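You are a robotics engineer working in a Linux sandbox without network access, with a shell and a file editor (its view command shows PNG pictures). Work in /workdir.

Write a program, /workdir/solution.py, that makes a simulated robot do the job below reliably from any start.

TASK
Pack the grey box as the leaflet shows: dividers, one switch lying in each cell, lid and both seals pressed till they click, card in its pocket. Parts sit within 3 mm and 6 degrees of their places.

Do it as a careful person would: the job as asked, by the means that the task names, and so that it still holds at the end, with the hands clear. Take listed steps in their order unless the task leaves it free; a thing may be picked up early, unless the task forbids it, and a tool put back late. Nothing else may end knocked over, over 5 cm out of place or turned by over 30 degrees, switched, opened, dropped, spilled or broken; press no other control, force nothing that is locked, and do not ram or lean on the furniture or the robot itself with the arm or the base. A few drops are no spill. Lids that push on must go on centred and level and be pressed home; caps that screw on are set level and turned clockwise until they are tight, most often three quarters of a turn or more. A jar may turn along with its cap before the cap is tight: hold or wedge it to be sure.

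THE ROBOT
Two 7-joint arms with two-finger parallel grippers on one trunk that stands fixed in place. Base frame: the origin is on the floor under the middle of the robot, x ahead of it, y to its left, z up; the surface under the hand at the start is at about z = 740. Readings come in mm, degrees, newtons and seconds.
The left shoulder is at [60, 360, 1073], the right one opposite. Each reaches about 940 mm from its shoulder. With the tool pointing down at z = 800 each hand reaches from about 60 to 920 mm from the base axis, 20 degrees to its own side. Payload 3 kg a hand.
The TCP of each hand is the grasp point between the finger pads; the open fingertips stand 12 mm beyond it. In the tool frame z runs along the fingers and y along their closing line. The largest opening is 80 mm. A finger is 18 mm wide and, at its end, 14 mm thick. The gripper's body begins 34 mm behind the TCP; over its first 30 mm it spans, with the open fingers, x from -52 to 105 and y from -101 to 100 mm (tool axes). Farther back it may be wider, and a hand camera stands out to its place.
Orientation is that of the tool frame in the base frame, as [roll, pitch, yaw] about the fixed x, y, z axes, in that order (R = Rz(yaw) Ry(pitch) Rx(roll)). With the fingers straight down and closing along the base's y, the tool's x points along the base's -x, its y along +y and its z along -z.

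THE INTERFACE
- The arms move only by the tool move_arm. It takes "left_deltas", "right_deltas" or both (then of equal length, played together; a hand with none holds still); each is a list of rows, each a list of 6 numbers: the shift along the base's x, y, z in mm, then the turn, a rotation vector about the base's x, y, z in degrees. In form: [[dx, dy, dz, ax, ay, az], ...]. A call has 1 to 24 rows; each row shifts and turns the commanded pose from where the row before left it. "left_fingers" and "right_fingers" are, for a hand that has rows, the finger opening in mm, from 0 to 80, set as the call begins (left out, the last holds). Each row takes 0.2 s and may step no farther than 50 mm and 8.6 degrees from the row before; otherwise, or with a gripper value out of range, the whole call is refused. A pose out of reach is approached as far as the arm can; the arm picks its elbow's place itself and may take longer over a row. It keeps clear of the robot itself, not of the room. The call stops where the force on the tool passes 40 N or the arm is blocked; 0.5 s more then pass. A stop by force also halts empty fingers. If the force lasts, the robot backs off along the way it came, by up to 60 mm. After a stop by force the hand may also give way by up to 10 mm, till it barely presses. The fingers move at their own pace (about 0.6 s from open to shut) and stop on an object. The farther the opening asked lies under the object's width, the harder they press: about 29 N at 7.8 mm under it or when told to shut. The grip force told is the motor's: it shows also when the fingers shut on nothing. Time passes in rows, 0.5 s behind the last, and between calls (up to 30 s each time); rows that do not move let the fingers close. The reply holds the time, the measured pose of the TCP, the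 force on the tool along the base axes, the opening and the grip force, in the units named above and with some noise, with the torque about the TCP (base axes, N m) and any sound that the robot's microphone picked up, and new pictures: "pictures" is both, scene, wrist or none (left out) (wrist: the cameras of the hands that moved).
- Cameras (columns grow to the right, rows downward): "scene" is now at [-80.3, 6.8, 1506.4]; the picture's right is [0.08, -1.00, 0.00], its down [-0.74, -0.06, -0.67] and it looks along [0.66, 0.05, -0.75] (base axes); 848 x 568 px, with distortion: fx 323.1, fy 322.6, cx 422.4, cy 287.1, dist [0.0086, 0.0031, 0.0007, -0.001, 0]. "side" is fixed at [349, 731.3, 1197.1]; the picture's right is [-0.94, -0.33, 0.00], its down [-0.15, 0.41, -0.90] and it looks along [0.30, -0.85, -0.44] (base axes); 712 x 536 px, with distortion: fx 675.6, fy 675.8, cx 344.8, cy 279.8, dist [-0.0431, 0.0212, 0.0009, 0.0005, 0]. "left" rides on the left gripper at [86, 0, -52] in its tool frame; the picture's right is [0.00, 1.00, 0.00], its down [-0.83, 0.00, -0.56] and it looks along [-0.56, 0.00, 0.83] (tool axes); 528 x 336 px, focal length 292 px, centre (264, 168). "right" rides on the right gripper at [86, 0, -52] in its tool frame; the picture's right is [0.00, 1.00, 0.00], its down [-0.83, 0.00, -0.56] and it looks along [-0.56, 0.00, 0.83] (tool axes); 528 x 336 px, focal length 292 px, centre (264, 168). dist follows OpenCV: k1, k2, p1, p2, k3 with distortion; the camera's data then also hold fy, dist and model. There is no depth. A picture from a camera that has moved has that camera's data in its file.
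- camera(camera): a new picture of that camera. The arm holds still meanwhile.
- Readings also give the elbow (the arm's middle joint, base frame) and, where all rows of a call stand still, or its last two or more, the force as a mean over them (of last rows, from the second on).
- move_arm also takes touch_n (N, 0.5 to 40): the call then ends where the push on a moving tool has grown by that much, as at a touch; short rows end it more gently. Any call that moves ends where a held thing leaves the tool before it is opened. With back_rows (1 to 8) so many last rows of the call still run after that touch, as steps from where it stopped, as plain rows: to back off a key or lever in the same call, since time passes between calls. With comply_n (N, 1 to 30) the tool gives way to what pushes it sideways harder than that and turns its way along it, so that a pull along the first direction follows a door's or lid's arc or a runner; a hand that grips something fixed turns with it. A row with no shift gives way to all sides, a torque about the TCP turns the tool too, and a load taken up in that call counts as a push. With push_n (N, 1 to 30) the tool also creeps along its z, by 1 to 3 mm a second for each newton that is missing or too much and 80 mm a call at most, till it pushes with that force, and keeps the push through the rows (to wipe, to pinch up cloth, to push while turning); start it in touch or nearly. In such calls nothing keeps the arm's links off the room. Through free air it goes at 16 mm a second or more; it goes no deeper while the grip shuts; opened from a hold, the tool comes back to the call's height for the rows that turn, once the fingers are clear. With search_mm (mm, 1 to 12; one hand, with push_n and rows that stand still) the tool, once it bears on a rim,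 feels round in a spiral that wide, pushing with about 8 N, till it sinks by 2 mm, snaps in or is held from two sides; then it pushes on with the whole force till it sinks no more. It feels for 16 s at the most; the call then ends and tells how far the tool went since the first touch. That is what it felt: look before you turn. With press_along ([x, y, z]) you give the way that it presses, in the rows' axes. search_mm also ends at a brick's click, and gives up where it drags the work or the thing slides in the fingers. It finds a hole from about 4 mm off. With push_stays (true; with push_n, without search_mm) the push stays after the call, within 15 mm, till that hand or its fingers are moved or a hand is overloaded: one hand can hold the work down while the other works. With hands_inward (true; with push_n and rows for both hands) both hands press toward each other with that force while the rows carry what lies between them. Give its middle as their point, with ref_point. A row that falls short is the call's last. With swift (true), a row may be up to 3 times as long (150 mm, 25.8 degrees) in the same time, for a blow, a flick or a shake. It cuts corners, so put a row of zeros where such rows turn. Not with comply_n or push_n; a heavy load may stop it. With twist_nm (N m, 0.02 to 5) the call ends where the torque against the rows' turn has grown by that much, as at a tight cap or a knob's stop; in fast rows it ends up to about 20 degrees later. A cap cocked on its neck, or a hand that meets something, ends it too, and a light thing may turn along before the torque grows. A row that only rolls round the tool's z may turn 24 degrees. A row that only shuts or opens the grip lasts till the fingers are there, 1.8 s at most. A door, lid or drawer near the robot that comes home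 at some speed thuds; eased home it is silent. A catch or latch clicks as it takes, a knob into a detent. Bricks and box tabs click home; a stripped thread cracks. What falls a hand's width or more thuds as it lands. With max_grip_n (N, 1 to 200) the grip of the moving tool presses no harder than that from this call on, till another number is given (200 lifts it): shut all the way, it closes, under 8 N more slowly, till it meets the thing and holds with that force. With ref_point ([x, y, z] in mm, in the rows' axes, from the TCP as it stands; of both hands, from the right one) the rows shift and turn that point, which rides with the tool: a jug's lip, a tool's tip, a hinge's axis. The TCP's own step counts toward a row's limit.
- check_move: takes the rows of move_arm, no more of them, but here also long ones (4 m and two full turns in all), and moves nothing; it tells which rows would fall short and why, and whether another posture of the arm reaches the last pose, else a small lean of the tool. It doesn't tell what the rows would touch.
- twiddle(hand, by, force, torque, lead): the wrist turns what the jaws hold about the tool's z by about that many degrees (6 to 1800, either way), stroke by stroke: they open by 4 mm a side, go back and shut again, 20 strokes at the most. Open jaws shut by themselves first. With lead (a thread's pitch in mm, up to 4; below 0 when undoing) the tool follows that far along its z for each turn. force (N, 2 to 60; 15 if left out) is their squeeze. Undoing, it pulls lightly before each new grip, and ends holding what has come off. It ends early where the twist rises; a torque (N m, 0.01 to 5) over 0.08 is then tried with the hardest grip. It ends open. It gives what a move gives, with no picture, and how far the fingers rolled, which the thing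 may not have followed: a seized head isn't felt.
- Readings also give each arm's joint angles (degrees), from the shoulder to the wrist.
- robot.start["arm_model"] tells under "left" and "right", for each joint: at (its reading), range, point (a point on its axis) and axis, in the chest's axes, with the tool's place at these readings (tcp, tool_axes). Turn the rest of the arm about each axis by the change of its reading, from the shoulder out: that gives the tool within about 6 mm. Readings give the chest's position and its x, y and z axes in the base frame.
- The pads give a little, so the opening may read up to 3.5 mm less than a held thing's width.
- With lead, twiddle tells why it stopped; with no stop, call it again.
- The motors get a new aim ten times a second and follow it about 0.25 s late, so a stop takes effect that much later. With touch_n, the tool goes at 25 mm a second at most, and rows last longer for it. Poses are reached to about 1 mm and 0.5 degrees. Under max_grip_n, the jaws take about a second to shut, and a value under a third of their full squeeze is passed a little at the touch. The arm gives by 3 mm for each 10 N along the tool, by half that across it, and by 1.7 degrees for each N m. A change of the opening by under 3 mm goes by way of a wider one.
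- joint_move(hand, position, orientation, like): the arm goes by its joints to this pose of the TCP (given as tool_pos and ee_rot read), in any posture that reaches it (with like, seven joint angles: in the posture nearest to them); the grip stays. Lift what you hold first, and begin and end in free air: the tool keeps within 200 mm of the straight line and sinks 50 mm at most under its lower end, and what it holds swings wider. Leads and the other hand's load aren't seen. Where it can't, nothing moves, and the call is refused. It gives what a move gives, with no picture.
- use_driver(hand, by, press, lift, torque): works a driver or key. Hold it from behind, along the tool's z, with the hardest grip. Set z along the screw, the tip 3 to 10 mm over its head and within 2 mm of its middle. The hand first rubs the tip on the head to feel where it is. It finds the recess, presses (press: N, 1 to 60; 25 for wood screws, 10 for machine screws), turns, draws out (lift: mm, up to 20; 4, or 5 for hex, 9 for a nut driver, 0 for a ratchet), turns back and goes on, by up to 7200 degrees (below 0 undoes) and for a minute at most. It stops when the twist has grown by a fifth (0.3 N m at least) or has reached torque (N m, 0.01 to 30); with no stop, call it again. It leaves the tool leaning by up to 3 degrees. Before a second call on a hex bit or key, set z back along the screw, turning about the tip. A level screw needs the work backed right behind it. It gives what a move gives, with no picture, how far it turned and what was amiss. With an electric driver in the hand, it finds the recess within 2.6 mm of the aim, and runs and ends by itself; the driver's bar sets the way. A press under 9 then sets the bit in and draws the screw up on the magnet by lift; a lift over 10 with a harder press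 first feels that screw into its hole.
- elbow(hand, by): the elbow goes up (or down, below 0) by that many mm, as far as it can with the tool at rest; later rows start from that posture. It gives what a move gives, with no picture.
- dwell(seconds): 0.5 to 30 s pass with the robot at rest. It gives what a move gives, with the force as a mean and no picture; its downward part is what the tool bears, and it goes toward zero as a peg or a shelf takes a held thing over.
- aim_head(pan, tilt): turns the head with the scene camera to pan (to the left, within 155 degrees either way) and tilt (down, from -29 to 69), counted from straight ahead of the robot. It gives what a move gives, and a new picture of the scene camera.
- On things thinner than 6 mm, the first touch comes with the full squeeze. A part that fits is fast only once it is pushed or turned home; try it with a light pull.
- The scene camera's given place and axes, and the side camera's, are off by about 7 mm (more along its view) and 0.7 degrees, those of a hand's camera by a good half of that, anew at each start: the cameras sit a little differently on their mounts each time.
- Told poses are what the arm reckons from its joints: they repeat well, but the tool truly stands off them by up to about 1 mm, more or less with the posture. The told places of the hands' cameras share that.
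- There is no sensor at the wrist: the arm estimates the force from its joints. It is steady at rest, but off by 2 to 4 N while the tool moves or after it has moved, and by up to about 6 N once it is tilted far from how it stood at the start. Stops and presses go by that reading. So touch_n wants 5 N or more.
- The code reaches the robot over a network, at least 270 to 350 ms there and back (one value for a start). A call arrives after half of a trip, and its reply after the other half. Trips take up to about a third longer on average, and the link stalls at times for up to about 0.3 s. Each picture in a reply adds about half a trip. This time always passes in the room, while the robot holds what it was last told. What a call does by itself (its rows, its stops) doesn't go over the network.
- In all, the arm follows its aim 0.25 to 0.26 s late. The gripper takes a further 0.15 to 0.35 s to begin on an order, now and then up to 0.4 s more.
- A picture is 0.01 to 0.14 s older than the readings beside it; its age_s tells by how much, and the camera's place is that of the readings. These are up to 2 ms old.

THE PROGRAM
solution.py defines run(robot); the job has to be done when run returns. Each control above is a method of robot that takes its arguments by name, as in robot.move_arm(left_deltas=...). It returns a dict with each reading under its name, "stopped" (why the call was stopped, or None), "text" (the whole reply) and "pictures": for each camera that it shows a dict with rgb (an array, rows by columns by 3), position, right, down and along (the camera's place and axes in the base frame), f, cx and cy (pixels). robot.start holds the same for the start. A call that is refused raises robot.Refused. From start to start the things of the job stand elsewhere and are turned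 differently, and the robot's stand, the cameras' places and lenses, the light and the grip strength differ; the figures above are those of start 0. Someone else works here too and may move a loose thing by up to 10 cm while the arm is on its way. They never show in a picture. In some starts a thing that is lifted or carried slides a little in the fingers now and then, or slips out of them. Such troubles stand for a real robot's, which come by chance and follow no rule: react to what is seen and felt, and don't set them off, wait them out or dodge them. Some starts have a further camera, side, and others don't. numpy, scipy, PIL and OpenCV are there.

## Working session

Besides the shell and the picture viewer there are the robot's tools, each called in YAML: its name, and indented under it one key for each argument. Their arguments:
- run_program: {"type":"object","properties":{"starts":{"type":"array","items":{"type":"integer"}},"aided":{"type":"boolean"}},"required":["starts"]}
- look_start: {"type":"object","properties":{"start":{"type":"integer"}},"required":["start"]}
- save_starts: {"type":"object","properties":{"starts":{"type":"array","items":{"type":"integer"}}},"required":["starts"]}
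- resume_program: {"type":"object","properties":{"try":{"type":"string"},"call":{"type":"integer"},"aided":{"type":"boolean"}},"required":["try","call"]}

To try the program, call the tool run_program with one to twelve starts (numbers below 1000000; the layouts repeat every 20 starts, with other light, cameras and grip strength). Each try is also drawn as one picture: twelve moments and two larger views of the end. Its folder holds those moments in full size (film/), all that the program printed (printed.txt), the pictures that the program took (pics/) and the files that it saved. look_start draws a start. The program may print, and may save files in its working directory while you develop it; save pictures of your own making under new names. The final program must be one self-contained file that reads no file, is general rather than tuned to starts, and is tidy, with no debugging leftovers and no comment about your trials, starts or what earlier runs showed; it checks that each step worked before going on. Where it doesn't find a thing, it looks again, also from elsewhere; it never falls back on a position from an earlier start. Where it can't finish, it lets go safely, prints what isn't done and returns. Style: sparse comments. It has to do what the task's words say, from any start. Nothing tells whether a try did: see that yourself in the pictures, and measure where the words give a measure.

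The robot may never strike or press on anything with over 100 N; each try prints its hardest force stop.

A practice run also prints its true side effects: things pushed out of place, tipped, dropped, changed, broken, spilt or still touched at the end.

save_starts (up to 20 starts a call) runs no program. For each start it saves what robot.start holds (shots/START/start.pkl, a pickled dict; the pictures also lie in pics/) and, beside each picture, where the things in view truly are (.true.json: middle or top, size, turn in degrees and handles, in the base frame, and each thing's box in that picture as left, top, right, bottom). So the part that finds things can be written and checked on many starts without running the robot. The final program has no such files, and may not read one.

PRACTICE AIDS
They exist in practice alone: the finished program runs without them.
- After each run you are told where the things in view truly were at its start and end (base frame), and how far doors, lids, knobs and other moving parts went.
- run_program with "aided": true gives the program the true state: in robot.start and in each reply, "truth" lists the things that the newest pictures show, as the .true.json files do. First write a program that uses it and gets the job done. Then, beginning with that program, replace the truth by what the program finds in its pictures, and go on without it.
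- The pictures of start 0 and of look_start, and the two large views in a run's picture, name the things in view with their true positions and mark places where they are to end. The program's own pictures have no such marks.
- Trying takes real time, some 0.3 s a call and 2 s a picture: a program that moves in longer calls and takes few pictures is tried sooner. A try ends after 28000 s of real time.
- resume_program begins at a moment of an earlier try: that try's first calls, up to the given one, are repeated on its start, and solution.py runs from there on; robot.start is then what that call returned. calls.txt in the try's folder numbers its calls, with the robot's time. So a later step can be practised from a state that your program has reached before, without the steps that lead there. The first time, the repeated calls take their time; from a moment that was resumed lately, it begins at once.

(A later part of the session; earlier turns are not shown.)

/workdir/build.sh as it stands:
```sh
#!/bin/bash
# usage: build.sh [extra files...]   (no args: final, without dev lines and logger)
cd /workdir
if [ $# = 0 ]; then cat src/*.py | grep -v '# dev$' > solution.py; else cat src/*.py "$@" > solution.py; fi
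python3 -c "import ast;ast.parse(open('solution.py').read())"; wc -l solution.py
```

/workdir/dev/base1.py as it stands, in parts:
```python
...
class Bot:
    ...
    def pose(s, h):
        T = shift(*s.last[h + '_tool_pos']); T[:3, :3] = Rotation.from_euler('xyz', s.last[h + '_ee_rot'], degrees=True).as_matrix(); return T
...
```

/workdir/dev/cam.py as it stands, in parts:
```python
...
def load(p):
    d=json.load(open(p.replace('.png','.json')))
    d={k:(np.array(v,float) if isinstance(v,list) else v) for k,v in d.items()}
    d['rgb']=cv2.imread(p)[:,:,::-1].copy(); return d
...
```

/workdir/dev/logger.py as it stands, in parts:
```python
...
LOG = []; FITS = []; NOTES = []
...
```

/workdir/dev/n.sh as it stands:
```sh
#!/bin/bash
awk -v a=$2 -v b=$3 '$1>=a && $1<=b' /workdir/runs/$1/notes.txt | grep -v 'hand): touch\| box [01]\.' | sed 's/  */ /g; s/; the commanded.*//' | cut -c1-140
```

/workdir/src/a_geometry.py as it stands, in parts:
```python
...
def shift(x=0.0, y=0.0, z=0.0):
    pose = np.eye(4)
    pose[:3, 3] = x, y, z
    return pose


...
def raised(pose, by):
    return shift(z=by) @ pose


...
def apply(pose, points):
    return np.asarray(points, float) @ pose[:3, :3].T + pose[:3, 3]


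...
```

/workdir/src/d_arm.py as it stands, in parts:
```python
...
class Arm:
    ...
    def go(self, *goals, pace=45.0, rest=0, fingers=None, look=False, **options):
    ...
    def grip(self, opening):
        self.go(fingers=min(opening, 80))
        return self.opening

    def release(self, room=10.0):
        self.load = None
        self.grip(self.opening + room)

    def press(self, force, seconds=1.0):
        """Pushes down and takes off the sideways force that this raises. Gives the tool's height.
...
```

```bash
cd /workdir/dev && cat tr.py x3.py; python3 - <<'E'
import pickle
for d,a,b in (('031_start10',280,298),('031_start12',200,208),('031_start13',441,456)):
    L=pickle.load(open(f'/workdir/runs/{d}/log.pkl','rb'))[0]; print(d)
    for i in range(a,b):
        n,k,o=L[i]; s='left' if 'left_deltas' in k else 'right'
        t=[t for t in o.get('truth') or [] if 'lid' in t['name']]; bx=[t for t in o.get('truth') or [] if 'grey ret' in t['name']]
        print(i,{x:y for x,y in k.items() if 'deltas' not in x and x!='press_along'},o[s+'_tool_pos'],o[s+'_opening'],o[s+'_wrist_force'],o.get('heard'),t and (t[0]['centre'],t[0]['yaw'],t[0].get('tilt'),t[0]['foot_top_z']),bx and (bx[0]['centre'],bx[0]['yaw']))
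E
```

```text
# tr.py run from to name : per-call truth of things
import sys,pickle,numpy as np
L=pickle.load(open(f'/workdir/runs/{sys.argv[1]}/log.pkl','rb'))[0]
for i in range(int(sys.argv[2]),min(len(L),int(sys.argv[3])+1)):
    n,k,o=L[i]; s=[x for x in('left','right') if x+'_deltas' in k]
    if n!='move_arm': continue
    s=s[0]; print(i,o['time_s'],o[s+'_tool_pos'],'F',o[s+'_wrist_force'][2],'o',o[s+'_opening'],o.get('heard',''),*[f"{[int(c) for c in t['centre']]} t{t['tilt']} {t['foot_top_z']}" for t in o.get('truth',[]) if sys.argv[4] in t['name'] and np.hypot(*(np.array(t['centre'][:2])-o[s+'_tool_pos'][:2]))<60])
RESUME = ('026_start13', 285)
def experiment(P):
    a = min(P.arms, key=lambda a: a.pose[2, 3]); b = P.bench
    def say(f): r = LOG[-1][2]; print(f, r.get('heard'), a.pose[:3, 3], a.force, r[a.side + '_wrist_torque'], [(t['centre'][2], t['tilt'], t['foot_top_z']) for t in r.get('truth', []) if 'lid' in t['name']])
    a.press(4); say(4); a.press(4); say(4); a.press(4); say(4)
    for f in (10, 15, 20, 24, 27, 30):
        a.press(f); say(f)
        a.go(shift(*a.force[:2] * 0.13) @ a.aim, rest=3); say('  side')
        if a.clicked: break
    a.press(4); say(4)
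031_start10
280 {'touch_n': 7.0} [577.2, -7.5, 807.1] 9.8 [0.2, -0.5, 1.6] None ([577.0, -7.0, 796.0], -94.0, 0, [783.0, 809.0]) ([572.0, -8.0, 760.0], -95.0)
281 {'touch_n': 7.0} [577.3, -7.8, 802.3] 9.8 [0.5, -3.1, 1.0] None ([577.0, -7.0, 791.0], -95.0, 0, [778.0, 805.0]) ([572.0, -8.0, 760.0], -95.0)
282 {'push_n': 7} [577.7, -7.5, 798.5] 9.8 [-1.4, -0.5, 5.0] None ([578.0, -7.0, 787.0], -95.0, 0, [775.0, 800.0]) ([572.0, -7.0, 760.0], -95.0)
283 {'left_fingers': 17.8} [577.8, -7.5, 798.5] 17.7 [-0.3, 0.3, 0.4] snap ([578.0, -7.0, 788.0], -95.0, 0, [775.0, 800.0]) ([572.0, -7.0, 760.0], -95.0)
284 {} [576.9, -7.1, 812.6] 17.7 [0.4, 0.4, 0.1] None ([578.0, -7.0, 788.0], -95.0, 0, [775.0, 800.0]) ([572.0, -7.0, 760.0], -95.0)
285 {'left_fingers': 0.0} [577.0, -8.1, 819.0] 0.0 [1.4, 0.3, 0.1] None ([578.0, -7.0, 788.0], -95.0, 0, [775.0, 800.0]) ([572.0, -7.0, 760.0], -95.0)
286 {'push_n': 7} [576.9, -8.2, 813.0] 0.0 [-1.7, 1.7, 7.8] None ([578.0, -7.0, 788.0], -95.0, 0, [775.0, 800.0]) ([572.0, -7.0, 760.0], -95.0)
287 {'push_n': 16} [577.0, -8.3, 813.0] 0.0 [-4.4, 3.9, 16.1] None ([578.0, -7.0, 788.0], -95.0, 0, [775.0, 800.0]) ([572.0, -7.0, 760.0], -95.0)
288 {} [577.0, -8.3, 813.0] 0.0 [-1.2, 1.8, 15.1] None ([578.0, -7.0, 788.0], -95.0, 0, [775.0, 800.0]) ([572.0, -7.0, 760.0], -95.0)
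289 {'push_n': 22} [577.0, -8.4, 813.0] 0.0 [-3.8, 3.9, 23.6] None ([578.0, -7.0, 787.0], -95.0, 0, [775.0, 800.0]) ([572.0, -7.0, 760.0], -95.0)
290 {} [577.1, -8.4, 813.0] 0.0 [-2.2, 1.5, 20.8] None ([578.0, -7.0, 788.0], -95.0, 0, [775.0, 800.0]) ([572.0, -7.0, 760.0], -95.0)
291 {'push_n': 26} [577.1, -8.4, 813.0] 0.0 [-4.3, 3.7, 27.2] None ([578.0, -8.0, 787.0], -95.0, 0, [775.0, 800.0]) ([572.0, -7.0, 760.0], -95.0)
292 {} [577.1, -8.5, 813.0] 0.0 [-1.9, 2.5, 26.2] None ([578.0, -8.0, 787.0], -95.0, 0, [775.0, 800.0]) ([572.0, -7.0, 760.0], -95.0)
293 {'push_n': 30} [577.2, -8.5, 813.0] 0.0 [-2.9, 3.1, 28.6] None ([578.0, -8.0, 787.0], -95.0, 0, [775.0, 800.0]) ([572.0, -7.0, 760.0], -95.0)
294 {} [577.2, -8.6, 813.0] 0.0 [-2.6, 1.1, 30.2] None ([578.0, -8.0, 787.0], -95.0, 0, [775.0, 800.0]) ([572.0, -8.0, 760.0], -95.0)
295 {} [577.3, -8.6, 813.0] 0.0 [-2.7, 0.9, 30.4] None ([578.0, -8.0, 787.0], -95.0, 0, [775.0, 800.0]) ([572.0, -8.0, 760.0], -95.0)
296 {} [577.3, -8.6, 813.0] 0.0 [-0.8, 0.9, 31.7] None ([578.0, -8.0, 787.0], -95.0, 0, [775.0, 800.0]) ([572.0, -8.0, 760.0], -95.0)
297 {'push_n': 4} [575.1, -6.8, 813.1] 0.0 [2.2, -1.2, 4.0] None ([578.0, -8.0, 788.0], -95.0, 0, [775.0, 800.0]) ([572.0, -8.0, 760.0], -95.0)
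031_start12
200 {'touch_n': 7.0} [553.0, -4.7, 806.9] 9.6 [-1.5, -1.1, 0.3] None ([553.0, -5.0, 796.0], -87.0, 0, [784.0, 809.0]) ([548.0, -4.0, 760.0], -87.0)
201 {'touch_n': 7.0} [553.4, -4.3, 801.0] 9.6 [-1.3, -0.2, 0.6] None ([553.0, -5.0, 790.0], -87.0, 0, [777.0, 803.0]) ([548.0, -4.0, 760.0], -87.0)
202 {'push_n': 7} [553.5, -4.4, 798.0] 9.6 [0.5, 0.2, 6.3] None ([554.0, -5.0, 787.0], -87.0, 0, [775.0, 800.0]) ([548.0, -4.0, 760.0], -87.0)
203 {'left_fingers': 17.6} [553.5, -4.4, 798.0] 17.6 [-0.2, -0.3, -0.1] snap ([554.0, -5.0, 788.0], -87.0, 0, [775.0, 800.0]) ([548.0, -4.0, 760.0], -87.0)
204 {} [553.4, -4.3, 811.4] 17.6 [0.1, -0.5, -1.3] None ([554.0, -5.0, 788.0], -87.0, 0, [775.0, 800.0]) ([548.0, -4.0, 760.0], -87.0)
205 {'left_fingers': 0.0} [552.3, -3.6, 819.9] 0.0 [-0.1, -1.0, -1.0] None ([554.0, -5.0, 788.0], -87.0, 0, [775.0, 800.0]) ([548.0, -4.0, 760.0], -87.0)
206 {'push_n': 7} [552.4, -3.8, 812.4] 0.0 [-1.6, 0.2, 6.7] None ([554.0, -5.0, 788.0], -87.0, 0, [775.0, 800.0]) ([548.0, -4.0, 760.0], -87.0)
207 {'push_n': 16} [552.4, -3.9, 812.4] 0.0 [-4.1, 3.1, 15.0] None ([554.0, -5.0, 788.0], -88.0, 0, [775.0, 800.0]) ([548.0, -5.0, 760.0], -88.0)
031_start13
441 {'touch_n': 7.0} [700.3, 56.9, 807.1] 9.5 [-1.1, -0.6, -0.2] None ([700.0, 58.0, 797.0], -87.0, 0, [783.0, 810.0]) ([694.0, 56.0, 760.0], -87.0)
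442 {'touch_n': 7.0} [700.3, 56.3, 801.7] 9.5 [-0.7, -1.6, 0.2] None ([700.0, 57.0, 791.0], -87.0, 0, [778.0, 804.0]) ([694.0, 56.0, 760.0], -87.0)
443 {'push_n': 7} [700.4, 56.1, 798.0] 9.5 [-1.4, -2.0, 5.8] None ([700.0, 57.0, 787.0], -87.0, 0, [775.0, 800.0]) ([694.0, 56.0, 760.0], -87.0)
444 {'left_fingers': 17.5} [700.3, 56.2, 798.1] 17.5 [0.1, -1.0, 0.4] None ([700.0, 57.0, 788.0], -87.0, 0, [775.0, 800.0]) ([694.0, 56.0, 760.0], -87.0)
445 {} [700.3, 56.7, 810.3] 17.5 [-0.7, -0.2, -1.4] None ([700.0, 57.0, 788.0], -87.0, 0, [775.0, 800.0]) ([694.0, 56.0, 760.0], -87.0)
446 {'left_fingers': 0.0} [700.5, 56.6, 821.6] 0.0 [-0.8, -0.1, -1.2] None ([700.0, 57.0, 788.0], -87.0, 0, [775.0, 800.0]) ([694.0, 56.0, 760.0], -87.0)
447 {'push_n': 7} [700.5, 56.4, 812.4] 0.0 [-0.4, -0.4, 6.9] None ([700.0, 57.0, 787.0], -87.0, 0, [775.0, 800.0]) ([694.0, 56.0, 760.0], -87.0)
448 {'push_n': 16} [700.7, 56.2, 812.3] 0.0 [-4.1, 1.1, 16.3] None ([701.0, 56.0, 787.0], -87.0, 0, [774.0, 800.0]) ([694.0, 56.0, 760.0], -87.0)
449 {} [700.8, 56.1, 812.3] 0.0 [-4.0, 1.0, 16.2] None ([701.0, 56.0, 787.0], -87.0, 0, [775.0, 800.0]) ([694.0, 56.0, 760.0], -87.0)
450 {'push_n': 22} [700.8, 56.1, 812.2] 0.0 [-6.0, 0.7, 21.7] None ([701.0, 56.0, 787.0], -87.0, 0, [774.0, 800.0]) ([694.0, 56.0, 760.0], -87.0)
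451 {} [700.8, 56.1, 812.2] 0.0 [-3.0, 0.1, 21.4] None ([701.0, 56.0, 787.0], -87.0, 0, [774.0, 800.0]) ([695.0, 56.0, 760.0], -87.0)
452 {'push_n': 26} [700.4, 56.5, 811.1] 0.0 [-5.1, 1.3, 26.9] snap ([700.0, 56.0, 786.0], -87.0, 0, [774.0, 799.0]) ([695.0, 56.0, 760.0], -87.0)
453 {} [700.5, 56.5, 811.1] 0.0 [-5.0, 1.3, 26.8] None ([700.0, 56.0, 786.0], -87.0, 0, [774.0, 799.0]) ([695.0, 56.0, 760.0], -87.0)
454 {'push_n': 4} [700.1, 56.6, 811.2] 0.0 [3.6, -2.1, 4.0] None ([700.0, 56.0, 786.0], -87.0, 0, [774.0, 799.0]) ([695.0, 56.0, 760.0], -87.0)
455 {} [698.2, 57.1, 843.3] 0.0 [0.0, 0.0, -2.0] None ([700.0, 56.0, 786.0], -87.0, 0, [774.0, 799.0]) ([695.0, 56.0, 760.0], -87.0)
```

```bash
cd /workdir && cut -c1-130 runs/027_start13/notes.txt | head -70; for s in 14 15; do echo == $s; awk '/held lid/{p=1} p{print} /lid did not|DONE lid/{if(p) exit}' runs/031_start$s/notes.txt | grep -E 'gap|snap|press (7|30|36)' | cut -c1-150; done
```

```text
1    press [703.5  58.1 812.8] [-1.1 -1.3  0.7] False
2    press [703.8  58.1 812.6] [-2.3 -0.5  4.2] False
3    press [703.8  58.1 812.6] [-2.5 -0.6  4.2] False
4    press [704.   58.  812.5] [-5.4  1.   9.5] False
6    press [704.   58.  812.5] [-4.9  0.  14.3] False
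8    press [704.   57.9 812.4] [-4.1  1.2 19. ] False
10    !!  {'heard': 'snap'}
10    press [703.8  58.  811.4] [-6.9  2.8 23.3] True
12    press [702.4  58.3 811.4] [ 2.6 -1.6  4.6] True
== 14
431    gap 4.27
432    press 7 [497.3   4.8 797. ] [0.1 2.9 4.9] False
433    !!  {'heard': 'snap'}
436    press 7 [496.9   5.6 812.5] [-2.8  2.4  7. ] False
444    press 30 [497.3   5.3 812.4] [-3.2  1.7 28.5] False
446    press 36 [497.3   5.2 812.4] [-2.3  2.8 31.9] False
== 15
260    gap 4.59
261    press 7 [609.  -38.6 798.1] [-1.9  3.3  6. ] False
262    !!  {'heard': 'snap'}
265    press 7 [608.8 -37.7 812.6] [-3.   3.6  7.4] False
273    press 30 [609.2 -38.1 812.5] [-2.4  2.2 30.9] False
275    press 36 [609.3 -38.1 812.5] [-2.8  0.1 32. ] False
```

```bash
cd /workdir/dev && cat > lidlog.py <<'E'
import pickle,sys,glob
for p in sorted(sum([glob.glob(f'/workdir/runs/{a}*') for a in sys.argv[1:]],[])):
    L=pickle.load(open(p+'/log.pkl','rb'))[0]; out=[]; n=0
    for i,(nm,k,o) in enumerate(L):
        if nm!='move_arm': continue
        s='left' if 'left_deltas' in k else 'right'
        t=[t for t in o.get('truth') or [] if 'lid' in t['name']]
        if not t: continue
        t=t[0]; P=o[s+'_tool_pos']
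        if 780<t['centre'][2]<790.5 and abs(P[0]-t['centre'][0])<15 and abs(P[1]-t['centre'][1])<125 and P[2]<815 and (o.get('heard') or 'push_n' in k or s+'_fingers' in k) and n<9:
            F=o[s+'_wrist_force']; n+=1
            out.append(f"  {i} {'p%g'%k['push_n'] if 'push_n' in k else ''} o{o[s+'_opening']} dy{P[1]-t['centre'][1]:.0f} z{P[2]} F{[round(f) for f in F]} {o.get('heard') or ''} c{t['centre'][2]:.0f} {[int(x) for x in t['foot_top_z']]}")
    print(p.split('/')[-1]); print('\n'.join(out))
E
python3 lidlog.py 023_start1 023_start2 023_start3 023_start5 024 025 026_start13 026_start16
```

```text
023_start1
  222 p25 o9.6 dy-1 z796.6 F[-8, -4, 23] snap c786 [774, 799]
  224  o17.4 dy-1 z796.6 F[-2, 0, 0]  c786 [774, 799]
  240  o21.7 dy-111 z797.4 F[0, -1, 0]  c786 [774, 799]
  242  o0.0 dy-111 z810.9 F[0, 0, -1]  c786 [774, 799]
  243  o0.0 dy-111 z802.5 F[-1, 0, 0] snap c786 [774, 799]
  258  o21.7 dy110 z797.2 F[-1, -1, 0]  c786 [774, 799]
  260  o0.0 dy110 z810.7 F[-1, 0, -1]  c786 [774, 799]
  261  o0.0 dy110 z802.2 F[-1, 0, -1] snap c786 [774, 799]
023_start2
  196 p25 o9.7 dy0 z796.6 F[-6, -3, 24]  c787 [774, 800]
  198  o18.2 dy1 z796.7 F[-2, 0, 5]  c787 [775, 800]
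  199  o17.6 dy0 z801.0 F[1, 0, 0] snap c788 [775, 800]
  214  o20.9 dy-110 z799.0 F[1, 0, 1]  c788 [775, 800]
  216  o0.0 dy-110 z812.4 F[0, 1, -1]  c788 [775, 800]
  218 p14 o0.0 dy-109 z803.5 F[-5, 0, 14]  c788 [775, 800]
  233  o20.9 dy110 z798.6 F[0, 0, 2]  c788 [775, 800]
  235  o0.0 dy110 z812.3 F[0, 0, 0]  c788 [775, 800]
  237 p14 o0.0 dy110 z803.5 F[-4, -3, 13]  c788 [775, 800]
023_start3
  238 p25 o9.9 dy-1 z795.3 F[-9, 8, 19] snap c786 [774, 799]
  240  o17.7 dy-2 z795.4 F[0, 0, 0]  c786 [774, 799]
  257  o20.7 dy-110 z796.4 F[0, 1, 2]  c786 [774, 799]
  259  o0.0 dy-110 z810.4 F[0, 1, 0]  c786 [774, 799]
  260  o0.0 dy-110 z802.6 F[0, 1, 2] snap c786 [774, 799]
  275  o21.1 dy110 z798.0 F[1, 0, 1]  c786 [774, 799]
  277  o0.0 dy110 z811.8 F[1, 1, 0]  c786 [774, 799]
  278  o0.0 dy110 z802.8 F[1, 1, 2] snap c786 [774, 799]
023_start5
  271 p25 o9.6 dy0 z797.2 F[-8, 4, 24]  c787 [774, 800]
  273  o17.6 dy0 z797.5 F[2, 1, 1] snap c788 [775, 800]
  290  o21.7 dy-109 z799.3 F[0, 0, -2]  c788 [775, 800]
  292  o0.0 dy-109 z813.8 F[1, -1, -2]  c788 [775, 800]
  294 p14 o0.0 dy-108 z803.8 F[-6, -3, 15]  c788 [775, 800]
  309  o21.6 dy108 z803.4 F[1, -1, 1]  c788 [775, 800]
  313 p14 o0.0 dy107 z804.1 F[-3, -6, 14]  c788 [775, 800]
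024_start2

025_start2
  1 p10 o9.7 dy1 z796.8 F[-1, 0, 10]  c787 [775, 800]
  2 p20 o9.7 dy1 z796.7 F[-5, -2, 20]  c787 [775, 800]
  3 p25 o9.7 dy1 z796.7 F[-3, -2, 22]  c787 [774, 800]
  4 p28 o9.7 dy1 z795.5 F[-7, -5, 26] snap c786 [774, 799]
  5 p30 o9.7 dy1 z795.4 F[-7, -3, 28]  c786 [774, 799]
  6 p2 o9.7 dy0 z795.5 F[1, 1, 2]  c786 [774, 799]
  7  o24.6 dy0 z795.6 F[0, 0, 2]  c786 [774, 799]
026_start13
  283  o17.5 dy-1 z798.2 F[-1, -1, 0]  c788 [775, 800]
  286  o0.0 dy0 z812.6 F[-1, -1, 1] snap c788 [775, 800]
  287 p30 o0.0 dy0 z812.5 F[-14, 6, 30]  c787 [775, 800]
  305  o20.6 dy-112 z799.0 F[-1, 0, 2]  c788 [775, 800]
  309 p11 o0.0 dy-109 z803.0 F[-4, -2, 11]  c788 [775, 800]
  310 p18 o0.0 dy-109 z802.9 F[-8, -4, 18]  c788 [775, 800]
  658  o20.6 dy109 z798.8 F[0, 0, -1]  c788 [774, 801]
  661  o0.0 dy109 z804.9 F[0, 0, 0] pop c788 [774, 801]
  662 p11 o0.0 dy109 z804.5 F[-3, 2, 11]  c788 [774, 801]
026_start16
  292  o17.6 dy-0 z798.1 F[-1, 1, 2]  c788 [775, 800]
  295  o0.0 dy-1 z812.7 F[-1, 4, 3] snap c788 [775, 800]
  296 p30 o0.0 dy-1 z812.5 F[-12, -2, 32]  c787 [775, 800]
  313  o21.0 dy-112 z799.2 F[0, 2, 1]  c788 [775, 800]
  317 p11 o0.0 dy-111 z803.2 F[-4, 0, 11]  c788 [775, 800]
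  318 p18 o0.0 dy-111 z803.1 F[-6, -1, 19]  c788 [775, 800]
  384  o12.9 dy-113 z793.6 F[0, 1, 4]  c788 [774, 802]
  392  o20.7 dy111 z800.1 F[2, 2, 3]  c788 [774, 801]
  396 p11 o0.0 dy110 z806.2 F[-3, -2, 11]  c788 [774, 801]
```

```bash
cd /workdir && cat dev/restore.py && cat > dev/x4.py <<'E'
RESUME = ('031_start10', 283)
def experiment(P):
    a = min(P.arms, key=lambda a: a.pose[2, 3]); b = P.bench
    def say(f): r = LOG[-1][2]; print(f, r.get('heard') or '', a.pose[2, 3], a.force, [(t['centre'][2], t['tilt']) for t in r.get('truth', []) if 'lid' in t['name'] or 'grey ret' in t['name']])
    a.grip(0); say('grip')
    for k in range(5):
        a.go(raised(a.aim, 1.5), rest=3); say('up')
    a.go(raised(a.aim, 5), rest=3); say('up')
    for f in (7, 7, 15, 22, 26, 30, 33, 36, 39):
        a.press(f); say(f)
    a.press(3); say(3)
    a.release(8); a.go(raised(a.aim, 30)); a.grip(0)
    for x, y in ((85, 0), (-85, 0), (0, 45), (0, -45)):
        p = apply(b.box, (x, y, 44 + 12 + 6)); g = shift(*p - a.aim[:3, 3]) @ a.aim
        a.go(raised(g, 30), g, pace=20)
        for f in (7, 20, 30, 35): a.press(f)
        say((x, y)); a.press(3); a.go(raised(g, 30))
E
./build.sh dev/logger.py dev/x4.py dev/restore.py
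```

```text
def restore(P, d, call):
    S, free = pickle.load(open(f'/workdir/runs/{d}/states.pkl', 'rb')); s = S[call]; b = P.bench; b.box = s['box']; b.rack = s.get('rack')
    b.sights = cv2.imdecode(free, 0) if free.shape != (620, 500) else cv2.resize(np.uint8(free), (1000, 1240), interpolation=cv2.INTER_NEAREST)
    for a, t in zip(P.arms, s['arms']): a.mount, a.table, a.aim = t
    def part(k, slot, v):
        p = Part(globals()[k], None); vars(p).update(v); p.slot = None if slot is None else LEAFLET[slot]; return p
    if 'parts' not in s:
        s['parts'] = [(k, None, v) for k, v in s['loose']] + [(k, [i for i, l in enumerate(LEAFLET) if norm(l.places[0][:3, 3] - v['place'][:3, 3]) < 1][0], v) for k, v in s['packed']]
        if s['shell'] == 'CLOSED_BOX': s['parts'].append(('BOX_LID', 9, dict(place=LEAFLET[9].places[0], pose=b.box @ LEAFLET[9].places[0])))
    b.parts = [part(*x) for x in s['parts']]; b.shell = globals()[s['shell']]
    for a, i in zip(P.arms, s['loads']): a.load = None if i is None else b.parts[i]
    if any(a.load for a in P.arms) and 'part' in s: P.part, P.slot = b.parts[s['part']], LEAFLET[s['slot']]
    b.survey = lambda: None
    return P
def _run(robot): experiment(restore(Packer(robot), *RESUME))
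1588 solution.py
```

resume_program:
  try: "031_start10"
  call: 283
  aided: true

```text
start 10: the program ran to its end; ended at 684 s after 60 calls; force stops 0; side effects: none; picture: runs/032_start10/film.png
truly, at the start (base frame, mm): grey returnable box middle [578.0, -8.0, 760.0], turned -93.0 degrees; short divider middle [419.0, -98.0, 759.0], turned -90.0 degrees; short divider middle [385.0, -98.0, 759.0], turned -90.0 degrees; long divider middle [453.0, -98.0, 759.0], turned -90.0 degrees; finished switch middle [521.0, 268.0, 751.0], turned 15.0 degrees; finished switch middle [518.0, 175.0, 751.0], turned 6.0 degrees; finished switch middle [606.0, 267.0, 751.0], turned -4.0 degrees; finished switch middle [598.0, 197.0, 751.0], turned -9.0 degrees; finished switch middle [768.0, 299.0, 751.0], turned -92.0 degrees; finished switch middle [707.0, 78.0, 751.0], turned 93.0 degrees; pink kanban card middle [350.0, -98.0, 768.0], turned -90.0 degrees; yellow box lid middle [392.0, 153.0, 753.0], turned -87.0 degrees; red push seal middle [300.0, -81.0, 752.0], turned 121.0 degrees; red push seal middle [349.0, -221.0, 752.0], turned 104.0 degrees; small yellow bin middle [438.0, 378.0, 761.0], turned 3.0 degrees; white glide track middle [588.0, 373.0, 759.0], turned -90.0 degrees
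truly, at the end (base frame, mm): grey returnable box middle [572.0, -6.0, 760.0], turned -95.0 degrees; short divider middle [580.0, 25.0, 760.0], turned 175.0 degrees; short divider middle [575.0, -39.0, 760.0], turned 175.0 degrees; long divider middle [577.0, -7.0, 760.0], turned -95.0 degrees; finished switch middle [612.0, 54.0, 755.0], turned -94.0 degrees; finished switch middle [605.0, -10.0, 755.0], turned -95.0 degrees; finished switch middle [599.0, -73.0, 755.0], turned -94.0 degrees; finished switch middle [550.0, -6.0, 755.0], turned -94.0 degrees; finished switch middle [556.0, 59.0, 755.0], turned -94.0 degrees; finished switch middle [545.0, -69.0, 755.0], turned -92.0 degrees; pink kanban card middle [350.0, -98.0, 768.0], turned -90.0 degrees; yellow box lid middle [577.0, -7.0, 788.0], turned -95.0 degrees; red push seal middle [300.0, -81.0, 752.0], turned 121.0 degrees; red push seal middle [349.0, -221.0, 752.0], turned 104.0 degrees; leaflet middle [850.0, -27.0, 873.0], turned -88.0 degrees; first cover tip middle [590.0, -478.0, 758.0], slid to 0.0 (shut 0.0, open 4.0)
truly, parts that move: first cover tip slides from 0 (shut) to 4 (open) mm: 0 at the start, 0 to 0 on the way, 0 at the end; second cover tip slides from 0 (shut) to 4 (open) mm: 0 at the start, 0 to 0 on the way, 0 at the end
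grip  798.5 [-0.3  1.   0.5] [(760.0, 0), (788.0, 0)]
up  798.5 [ 0.3 -1.9  3.2] [(760.0, 0), (788.0, 0)]
up  798.5 [-0.5  0.1  0.9] [(760.0, 0), (788.0, 0)]
up  800.4 [ 0.3 -0.3 -0.5] [(762.0, 0), (789.0, 0)]
up  802.3 [ 0.9  0.3 -3.6] [(764.0, 0), (791.0, 0)]
up  803.7 [ 0.7  0.2 -3.6] [(765.0, 0), (793.0, 0)]
up  807.9 [ 0.6  0.3 -3.2] [(770.0, 0), (797.0, 0)]
7  799.5 [ 0.3 -0.5 -3.4] [(761.0, 0), (788.0, 0)]
7  798.4 [0.7 0.6 4.2] [(760.0, 0), (788.0, 0)]
15  798.4 [-1.2  1.5  9.6] [(760.0, 0), (788.0, 0)]
22  798.4 [-2.8  2.7 16.3] [(760.0, 0), (788.0, 0)]
26  798.3 [-0.9  0.7 21.8] [(760.0, 0), (788.0, 0)]
30  798.3 [-1.9  1.9 25.7] [(760.0, 0), (787.0, 0)]
33  797.1 [-1.3  1.7 25.7] [(760.0, 0), (787.0, 0)]
36  797.1 [ 1.4  0.5 27. ] [(760.0, 0), (787.0, 0)]
39  797.1 [-1.9  1.3 29.8] [(760.0, 0), (787.0, 0)]
3  797.1 [ 1.8 -2.2 -3.5] [(760.0, 0), (788.0, 0)]
(85, 0)  796.6 [-2.8  2.5 31.3] [(760.0, 0), (787.0, 0)]
(-85, 0)  796.8 [-3.9  1.9 31.1] [(760.0, 0), (787.0, 0), (759.0, 0)]
(0, 45)  796.7 [-0.8  1.  27.3] [(760.0, 0), (787.0, 0)]
(0, -45)  796.8 [-1.2  1.3 29.7] [(760.0, 0), (788.0, 0)]

cpu 0 s, calls 61
```

```bash
cd /workdir; cd dev; python3 - <<'E'
import pickle,glob
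for p in sorted(glob.glob('/workdir/runs/02[36]*')+glob.glob('/workdir/runs/031_start13')+glob.glob('/workdir/runs/01[2-9]*')+glob.glob('/workdir/runs/02[012]*')):
    try: L=pickle.load(open(p+'/log.pkl','rb'))[0]
    except Exception: continue
    out=[]
    for i,(nm,k,o) in enumerate(L):
        if o.get('heard') and nm=='move_arm':
            s='left' if 'left_deltas' in k else 'right'
            out.append(f"{i}:{o['heard']} z{o[s+'_tool_pos'][2]} o{o[s+'_opening']} F{o[s+'_wrist_force'][2]:.0f} {[x[:5]+str(k[x]) for x in ('push_n','touch_n') if x in k]}")
    if out: print(p.split('/')[-1],' | '.join(out))
E
python3 tr.py 026_start16 378 388 'grey ret'; python3 - <<'E'
import pickle
L=pickle.load(open('/workdir/runs/026_start16/log.pkl','rb'))[0]
for i in list(range(311,321))+list(range(381,389)):
    n,k,o=L[i]
    if n=='move_arm': print(i,o['right_tool_pos'] if 'right_deltas' in k else o['left_tool_pos'],[(t['name'][:3],t['centre'][2],t['tilt']) for t in o['truth'] if any(w in t['name'] for w in('grey ret','lid','seal'))])
E
```

```text
012_start8 156:snap z796.2 o9.7 F23 ['push_25']
021_start8 4:snap z802.2 o0.0 F2 ['touch5']
022_start0 184:snap z796.2 o9.8 F22 ['push_25'] | 206:snap z802.6 o0.0 F1 ['touch6'] | 225:snap z802.8 o0.0 F1 ['touch6']
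023_start1 222:snap z796.6 o9.6 F23 ['push_25'] | 243:snap z802.5 o0.0 F-0 ['touch6'] | 261:snap z802.2 o0.0 F-1 ['touch6']
023_start2 199:snap z801.0 o17.6 F0 []
023_start3 238:snap z795.3 o9.9 F19 ['push_25'] | 260:snap z802.6 o0.0 F2 ['touch6'] | 278:snap z802.8 o0.0 F2 ['touch6']
023_start4 248:snap z796.9 o9.6 F24 ['push_25'] | 269:snap z802.8 o0.0 F1 ['touch6'] | 287:snap z803.0 o0.0 F-1 ['touch6']
023_start5 273:snap z797.5 o17.6 F1 []
023_start7 211:snap z803.7 o0.0 F3 ['touch6']
023_start8 208:snap z796.4 o9.7 F22 ['push_25'] | 230:snap z802.5 o0.0 F1 ['touch6'] | 248:snap z802.1 o0.0 F-0 ['touch6']
026_start13 286:snap z812.6 o0.0 F1 ['touch6'] | 327:pop z817.9 o12.6 F2 ['touch7.0'] | 332:snap, snap z816.7 o12.6 F1 ['touch7.0'] | 661:pop z804.9 o0.0 F-0 ['touch6']
026_start16 295:snap z812.7 o0.0 F3 ['touch6'] | 334:pop z818.5 o12.9 F5 ['touch7.0'] | 339:snap, snap z817.6 o12.9 F1 ['touch7.0'] | 387:pop z821.8 o12.9 F0 [] | 466:snap z802.7 o0.0 F3 ['touch6']
031_start13 452:snap z811.1 o0.0 F27 ['push_26'] | 475:snap z802.4 o0.0 F5 ['push_7'] | 498:snap z803.1 o0.0 F8 ['push_7']
378 809.0 [647.0, -194.3, 878.4] F 1.5 o 79.8 
380 816.7 [662.0, -233.2, 857.3] F 1.7 o 79.8 
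381 818.7 [663.5, -225.9, 834.5] F 1.3 o 23.2 
382 820.8 [666.5, -214.4, 806.8] F 2.2 o 23.2 
383 822.4 [667.6, -208.8, 793.5] F 4.2 o 23.5 
384 823.9 [667.7, -208.9, 793.6] F 4.4 o 12.9 
385 825.3 [667.7, -208.9, 812.5] F 0.1 o 12.9 
387 829.7 [666.3, 14.7, 821.8] F 0.2 o 12.9 pop
388 831.3 [665.4, 8.2, 822.3] F 1.4 o 12.9 
311 [666.9, -207.3, 811.4] [('gre', 760.0, 0), ('yel', 788.0, 0), ('red', 752.0, 0), ('red', 796.0, 2)]
312 [667.1, -207.1, 799.1] [('gre', 760.0, 0), ('yel', 788.0, 0), ('red', 752.0, 0), ('red', 784.0, 2)]
313 [667.1, -207.6, 799.2] [('gre', 760.0, 0), ('yel', 788.0, 0), ('red', 752.0, 0), ('red', 779.0, 0)]
314 [666.8, -207.4, 815.0] [('gre', 760.0, 0), ('yel', 788.0, 0), ('red', 752.0, 0), ('red', 779.0, 0)]
315 [668.1, -206.4, 815.9] [('gre', 760.0, 0), ('yel', 788.0, 0), ('red', 752.0, 0), ('red', 779.0, 0)]
316 [668.4, -207.1, 803.5] [('gre', 760.0, 0), ('yel', 788.0, 0), ('red', 752.0, 0), ('red', 779.0, 0)]
317 [668.7, -206.9, 803.2] [('gre', 760.0, 0), ('yel', 788.0, 0), ('red', 752.0, 0), ('red', 779.0, 0)]
318 [668.9, -206.8, 803.1] [('gre', 760.0, 0), ('yel', 788.0, 0), ('red', 752.0, 0), ('red', 779.0, 0)]
319 [667.8, -206.1, 829.2] [('gre', 760.0, 0), ('yel', 788.0, 0), ('red', 752.0, 0), ('red', 779.0, 0)]
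320 [650.1, -206.7, 879.2] [('gre', 760.0, 0), ('yel', 788.0, 0), ('red', 752.0, 0), ('red', 779.0, 0)]
381 [663.5, -225.9, 834.5] [('gre', 760.0, 0), ('yel', 788.0, 1), ('red', 747.0, 90), ('red', 778.0, 0)]
382 [666.5, -214.4, 806.8] [('gre', 760.0, 0), ('yel', 788.0, 1), ('red', 747.0, 90), ('red', 778.0, 0)]
383 [667.6, -208.8, 793.5] [('gre', 760.0, 0), ('yel', 788.0, 1), ('red', 747.0, 90), ('red', 778.0, 0)]
384 [667.7, -208.9, 793.6] [('gre', 760.0, 0), ('yel', 788.0, 1), ('red', 747.0, 90), ('red', 778.0, 0)]
385 [667.7, -208.9, 812.5] [('gre', 769.0, 5), ('yel', 796.0, 5), ('red', 747.0, 90), ('red', 797.0, 4)]
387 [666.3, 14.7, 821.8] [('gre', 760.0, 0), ('yel', 788.0, 1), ('red', 747.0, 90), ('red', 806.0, 2), ('whi', 759.0, 0)]
388 [665.4, 8.2, 822.3] [('gre', 760.0, 0), ('yel', 788.0, 1), ('red', 747.0, 90), ('red', 807.0, 0), ('whi', 759.0, 0)]
```

```bash
cd /workdir; dev/n.sh 031_start11 168 222 | cut -c1-190 | head -50; echo; grep -h ADMIT runs/031_*/notes.txt | grep switch | awk '{$1="";$2="";$3="";print}' | tr -d '[]' | python3 -c "
import sys,numpy as np
np.set_printoptions(precision=2,suppress=True)
a=np.array([[float(x) for x in l.split()] for l in sys.stdin]);print(len(a),a.mean(0),a.std(0));print(a[(np.hypot(a[:,0],a[:,1])>1.9)|(abs(a[:,3:]).max(1)>3.5)])"; python3 dev/score.py 031 | grep -E '==|switches'
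```

```text
171 grip 7.20 [1.2 0. 0. ]
173 MOVE pack 1.78 left [-64.33 -28.25 4. 0. 0. 0. ]
174 held switch 0.83 151 [-0.37 0.05 0. 0.04 0.44 0.27] 7.20
174 wide 0.83 151 [-0.05 0. -0.06 -0.01 0.22 0.02]
178 gap 0.50
182 DONE switch
182 track switch 0.80 165 [ 2.67 -0.49 -0.34 0. 0.09 0.14]
182 ADMIT switch [ 0.47 2.66 -0.34 -0.09 0. 0.14]
182 PLAN switch pack 8.14 left [529.85 120.63 -90.21] [-64.33 -28.25 0. ] hold 7.40 0.00 10.00
184 track switch 0.91 93 [ 0.4 -0.37 0.25 0.02 0.14 -0.47]
187 feel True [ 1.27 2.26 9.78 0.4 0.16 -0.23] [ 0.4 1.4 -0.4]
188 TROUBLE the fingers missed a switch
191 locate [(0.75, 0.38, 418), (0.73, 0.36, 402), (0.72, 0.35, 401), (0.72, 0.35, 353)]
194 locate [(0.75, 0.4, 322), (0.74, 0.39, 380), (0.74, 0.39, 374), (0.7, 0.35, 374)]
197 locate [(0.45, 0.34, 246), (0.43, 0.31, 219), (0.4, 0.29, 319), (0.39, 0.29, 175)]
201 locate [(0.4, 0.21, 441), (0.39, 0.2, 455), (0.38, 0.2, 456), (0.37, 0.19, 457)]
204 locate [(0.37, 0.28, 215), (0.35, 0.26, 184), (0.34, 0.24, 138), (0.33, 0.24, 135)]
208 locate [(0.49, 0.44, 290), (0.45, 0.39, 321), (0.42, 0.37, 440), (0.42, 0.37, 332)]
211 locate [(0.3, 0.15, 229), (0.29, 0.14, 234), (0.28, 0.14, 223), (0.27, 0.13, 248)]
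215 locate [(0.42, 0.33, 454), (0.4, 0.3, 469), (0.4, 0.3, 470), (0.4, 0.3, 467)]
218 locate [(0.36, 0.2, 173), (0.25, 0.1, 148), (0.25, 0.1, 165), (0.25, 0.09, 172)]
218 TROUBLE a switch is missing
222 locate [(0.84, 0.49, 432), (0.79, 0.45, 419), (0.76, 0.42, 416), (0.73, 0.4, 418)]

143 [-0.32  0.99 -0.17 -0.06  0.04  0.94] [0.62 0.9  0.22 0.06 0.03 1.05]
[[-0.4   2.25 -0.19 -0.09  0.02  2.05]
 [-1.47  1.72 -0.1   0.02  0.04  0.82]
 [-1.41  3.32 -0.37 -0.01  0.01  1.38]
 [-0.53  2.02 -0.29 -0.    0.1   0.15]
 [-0.42  1.88 -0.14 -0.02  0.12  0.41]
 [ 0.47  2.66 -0.34 -0.09  0.    0.14]
 [-1.95  1.02 -0.13 -0.03  0.1   0.72]
 [-1.96  0.84 -0.12 -0.01  0.02  1.43]
 [-1.41  2.57 -0.04 -0.05  0.07  1.09]
 [-0.58  2.86  0.06 -0.04  0.    1.34]
 [-0.58  2.69  0.12 -0.03  0.    0.85]
 [ 0.62  2.32 -0.02 -0.06 -0.    2.58]
 [-0.79  2.18 -0.15 -0.08  0.    3.21]
 [ 0.57  2.27 -0.13 -0.1   0.01  2.04]
 [-1.24  1.44  0.08 -0.03  0.05  0.83]
 [ 0.07  2.52 -0.31 -0.13  0.03  4.88]
 [-1.4   2.69 -0.26  0.01  0.04  1.72]
 [-0.04  2.02  0.13 -0.03  0.05  0.11]
 [-1.6   2.96 -0.27  0.02  0.03  2.01]
 [-0.53  2.95 -0.15 -0.01  0.04  1.54]
 [-0.15  2.36 -0.   -0.05  0.01  0.16]
 [-1.59  1.33  0.07 -0.01  0.06  0.25]
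 [-0.14  2.06 -0.02 -0.07  0.01  1.66]
 [-0.28  2.12  0.03 -0.05  0.06  0.4 ]
 [-0.85  3.24 -0.   -0.05  0.08  1.49]
 [-0.13  2.23  0.03 -0.04  0.02  1.62]
 [-0.48  2.6  -0.09 -0.07  0.06  0.39]
 [-0.57  1.83  0.09 -0.09  0.06 -1.58]]
== 031_start10 319 calls
  switches x [-0.   0.  -1.   0.8 -0.  -0.2] y [ 1.3 -0.1 -0.6  1.2  0.6  0.8] yaw [1. 1. 1. 1. 1. 3.] tilt 0.0
== 031_start11 253 calls
  switches x [-0.6  0.   0.7 -0.3  0.1  1.4] y [0.7 1.4 2.1 1.6 0.9 1.3] yaw [1. 2. 1. 1. 1. 3.] tilt 0.0
== 031_start12 239 calls
  switches x [-1.8  0.3 -1.  -1.5 -0.5  2. ] y [ 0.8  1.2  1.6  0.1 -0.5  0.9] yaw [2. 1. 1. 1. 1. 3.] tilt 0.0
== 031_start13 610 calls
  switches x [-1.2  0.2 -1.4  0.   0.6  1.9] y [ 0.9  1.6  1.5  0.2 -0.2  1.1] yaw [2. 1. 2. 2. 1. 2.] tilt 0.0
== 031_start14 468 calls
  switches x [-0.3 -0.3 -0.6  0.4  0.   0.1] y [-0.9 -0.4 -0.3  1.3  1.4 -0.1] yaw [1. 0. 1. 2. 2. 1.] tilt 0.0
== 031_start15 298 calls
  switches x [-0.4 -0.7  0.3  0.6 -1.  -0.1] y [-0.2  0.1 -0.4  0.2  1.4 -0.1] yaw [-0.  2. -0.  2. -0. -1.] tilt 0.0
== 031_start17 731 calls
  switches x [-12.7 -20.3  29.3   0.3 -16.7   3.7] y [-27.8  94.8 -26.2  -0.2  98.8  95.8] yaw [-176.  -64.  -60.    1.  -98.  111.] tilt 0.0
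== 031_start9 451 calls
  switches x [-0.7 -0.3  0.  -0.7 -2.  -1.3] y [-0.2  1.2  1.2  2.2  0.8  1.8] yaw [-1.  2.  1. -2.  0.  2.] tilt 0.0
```

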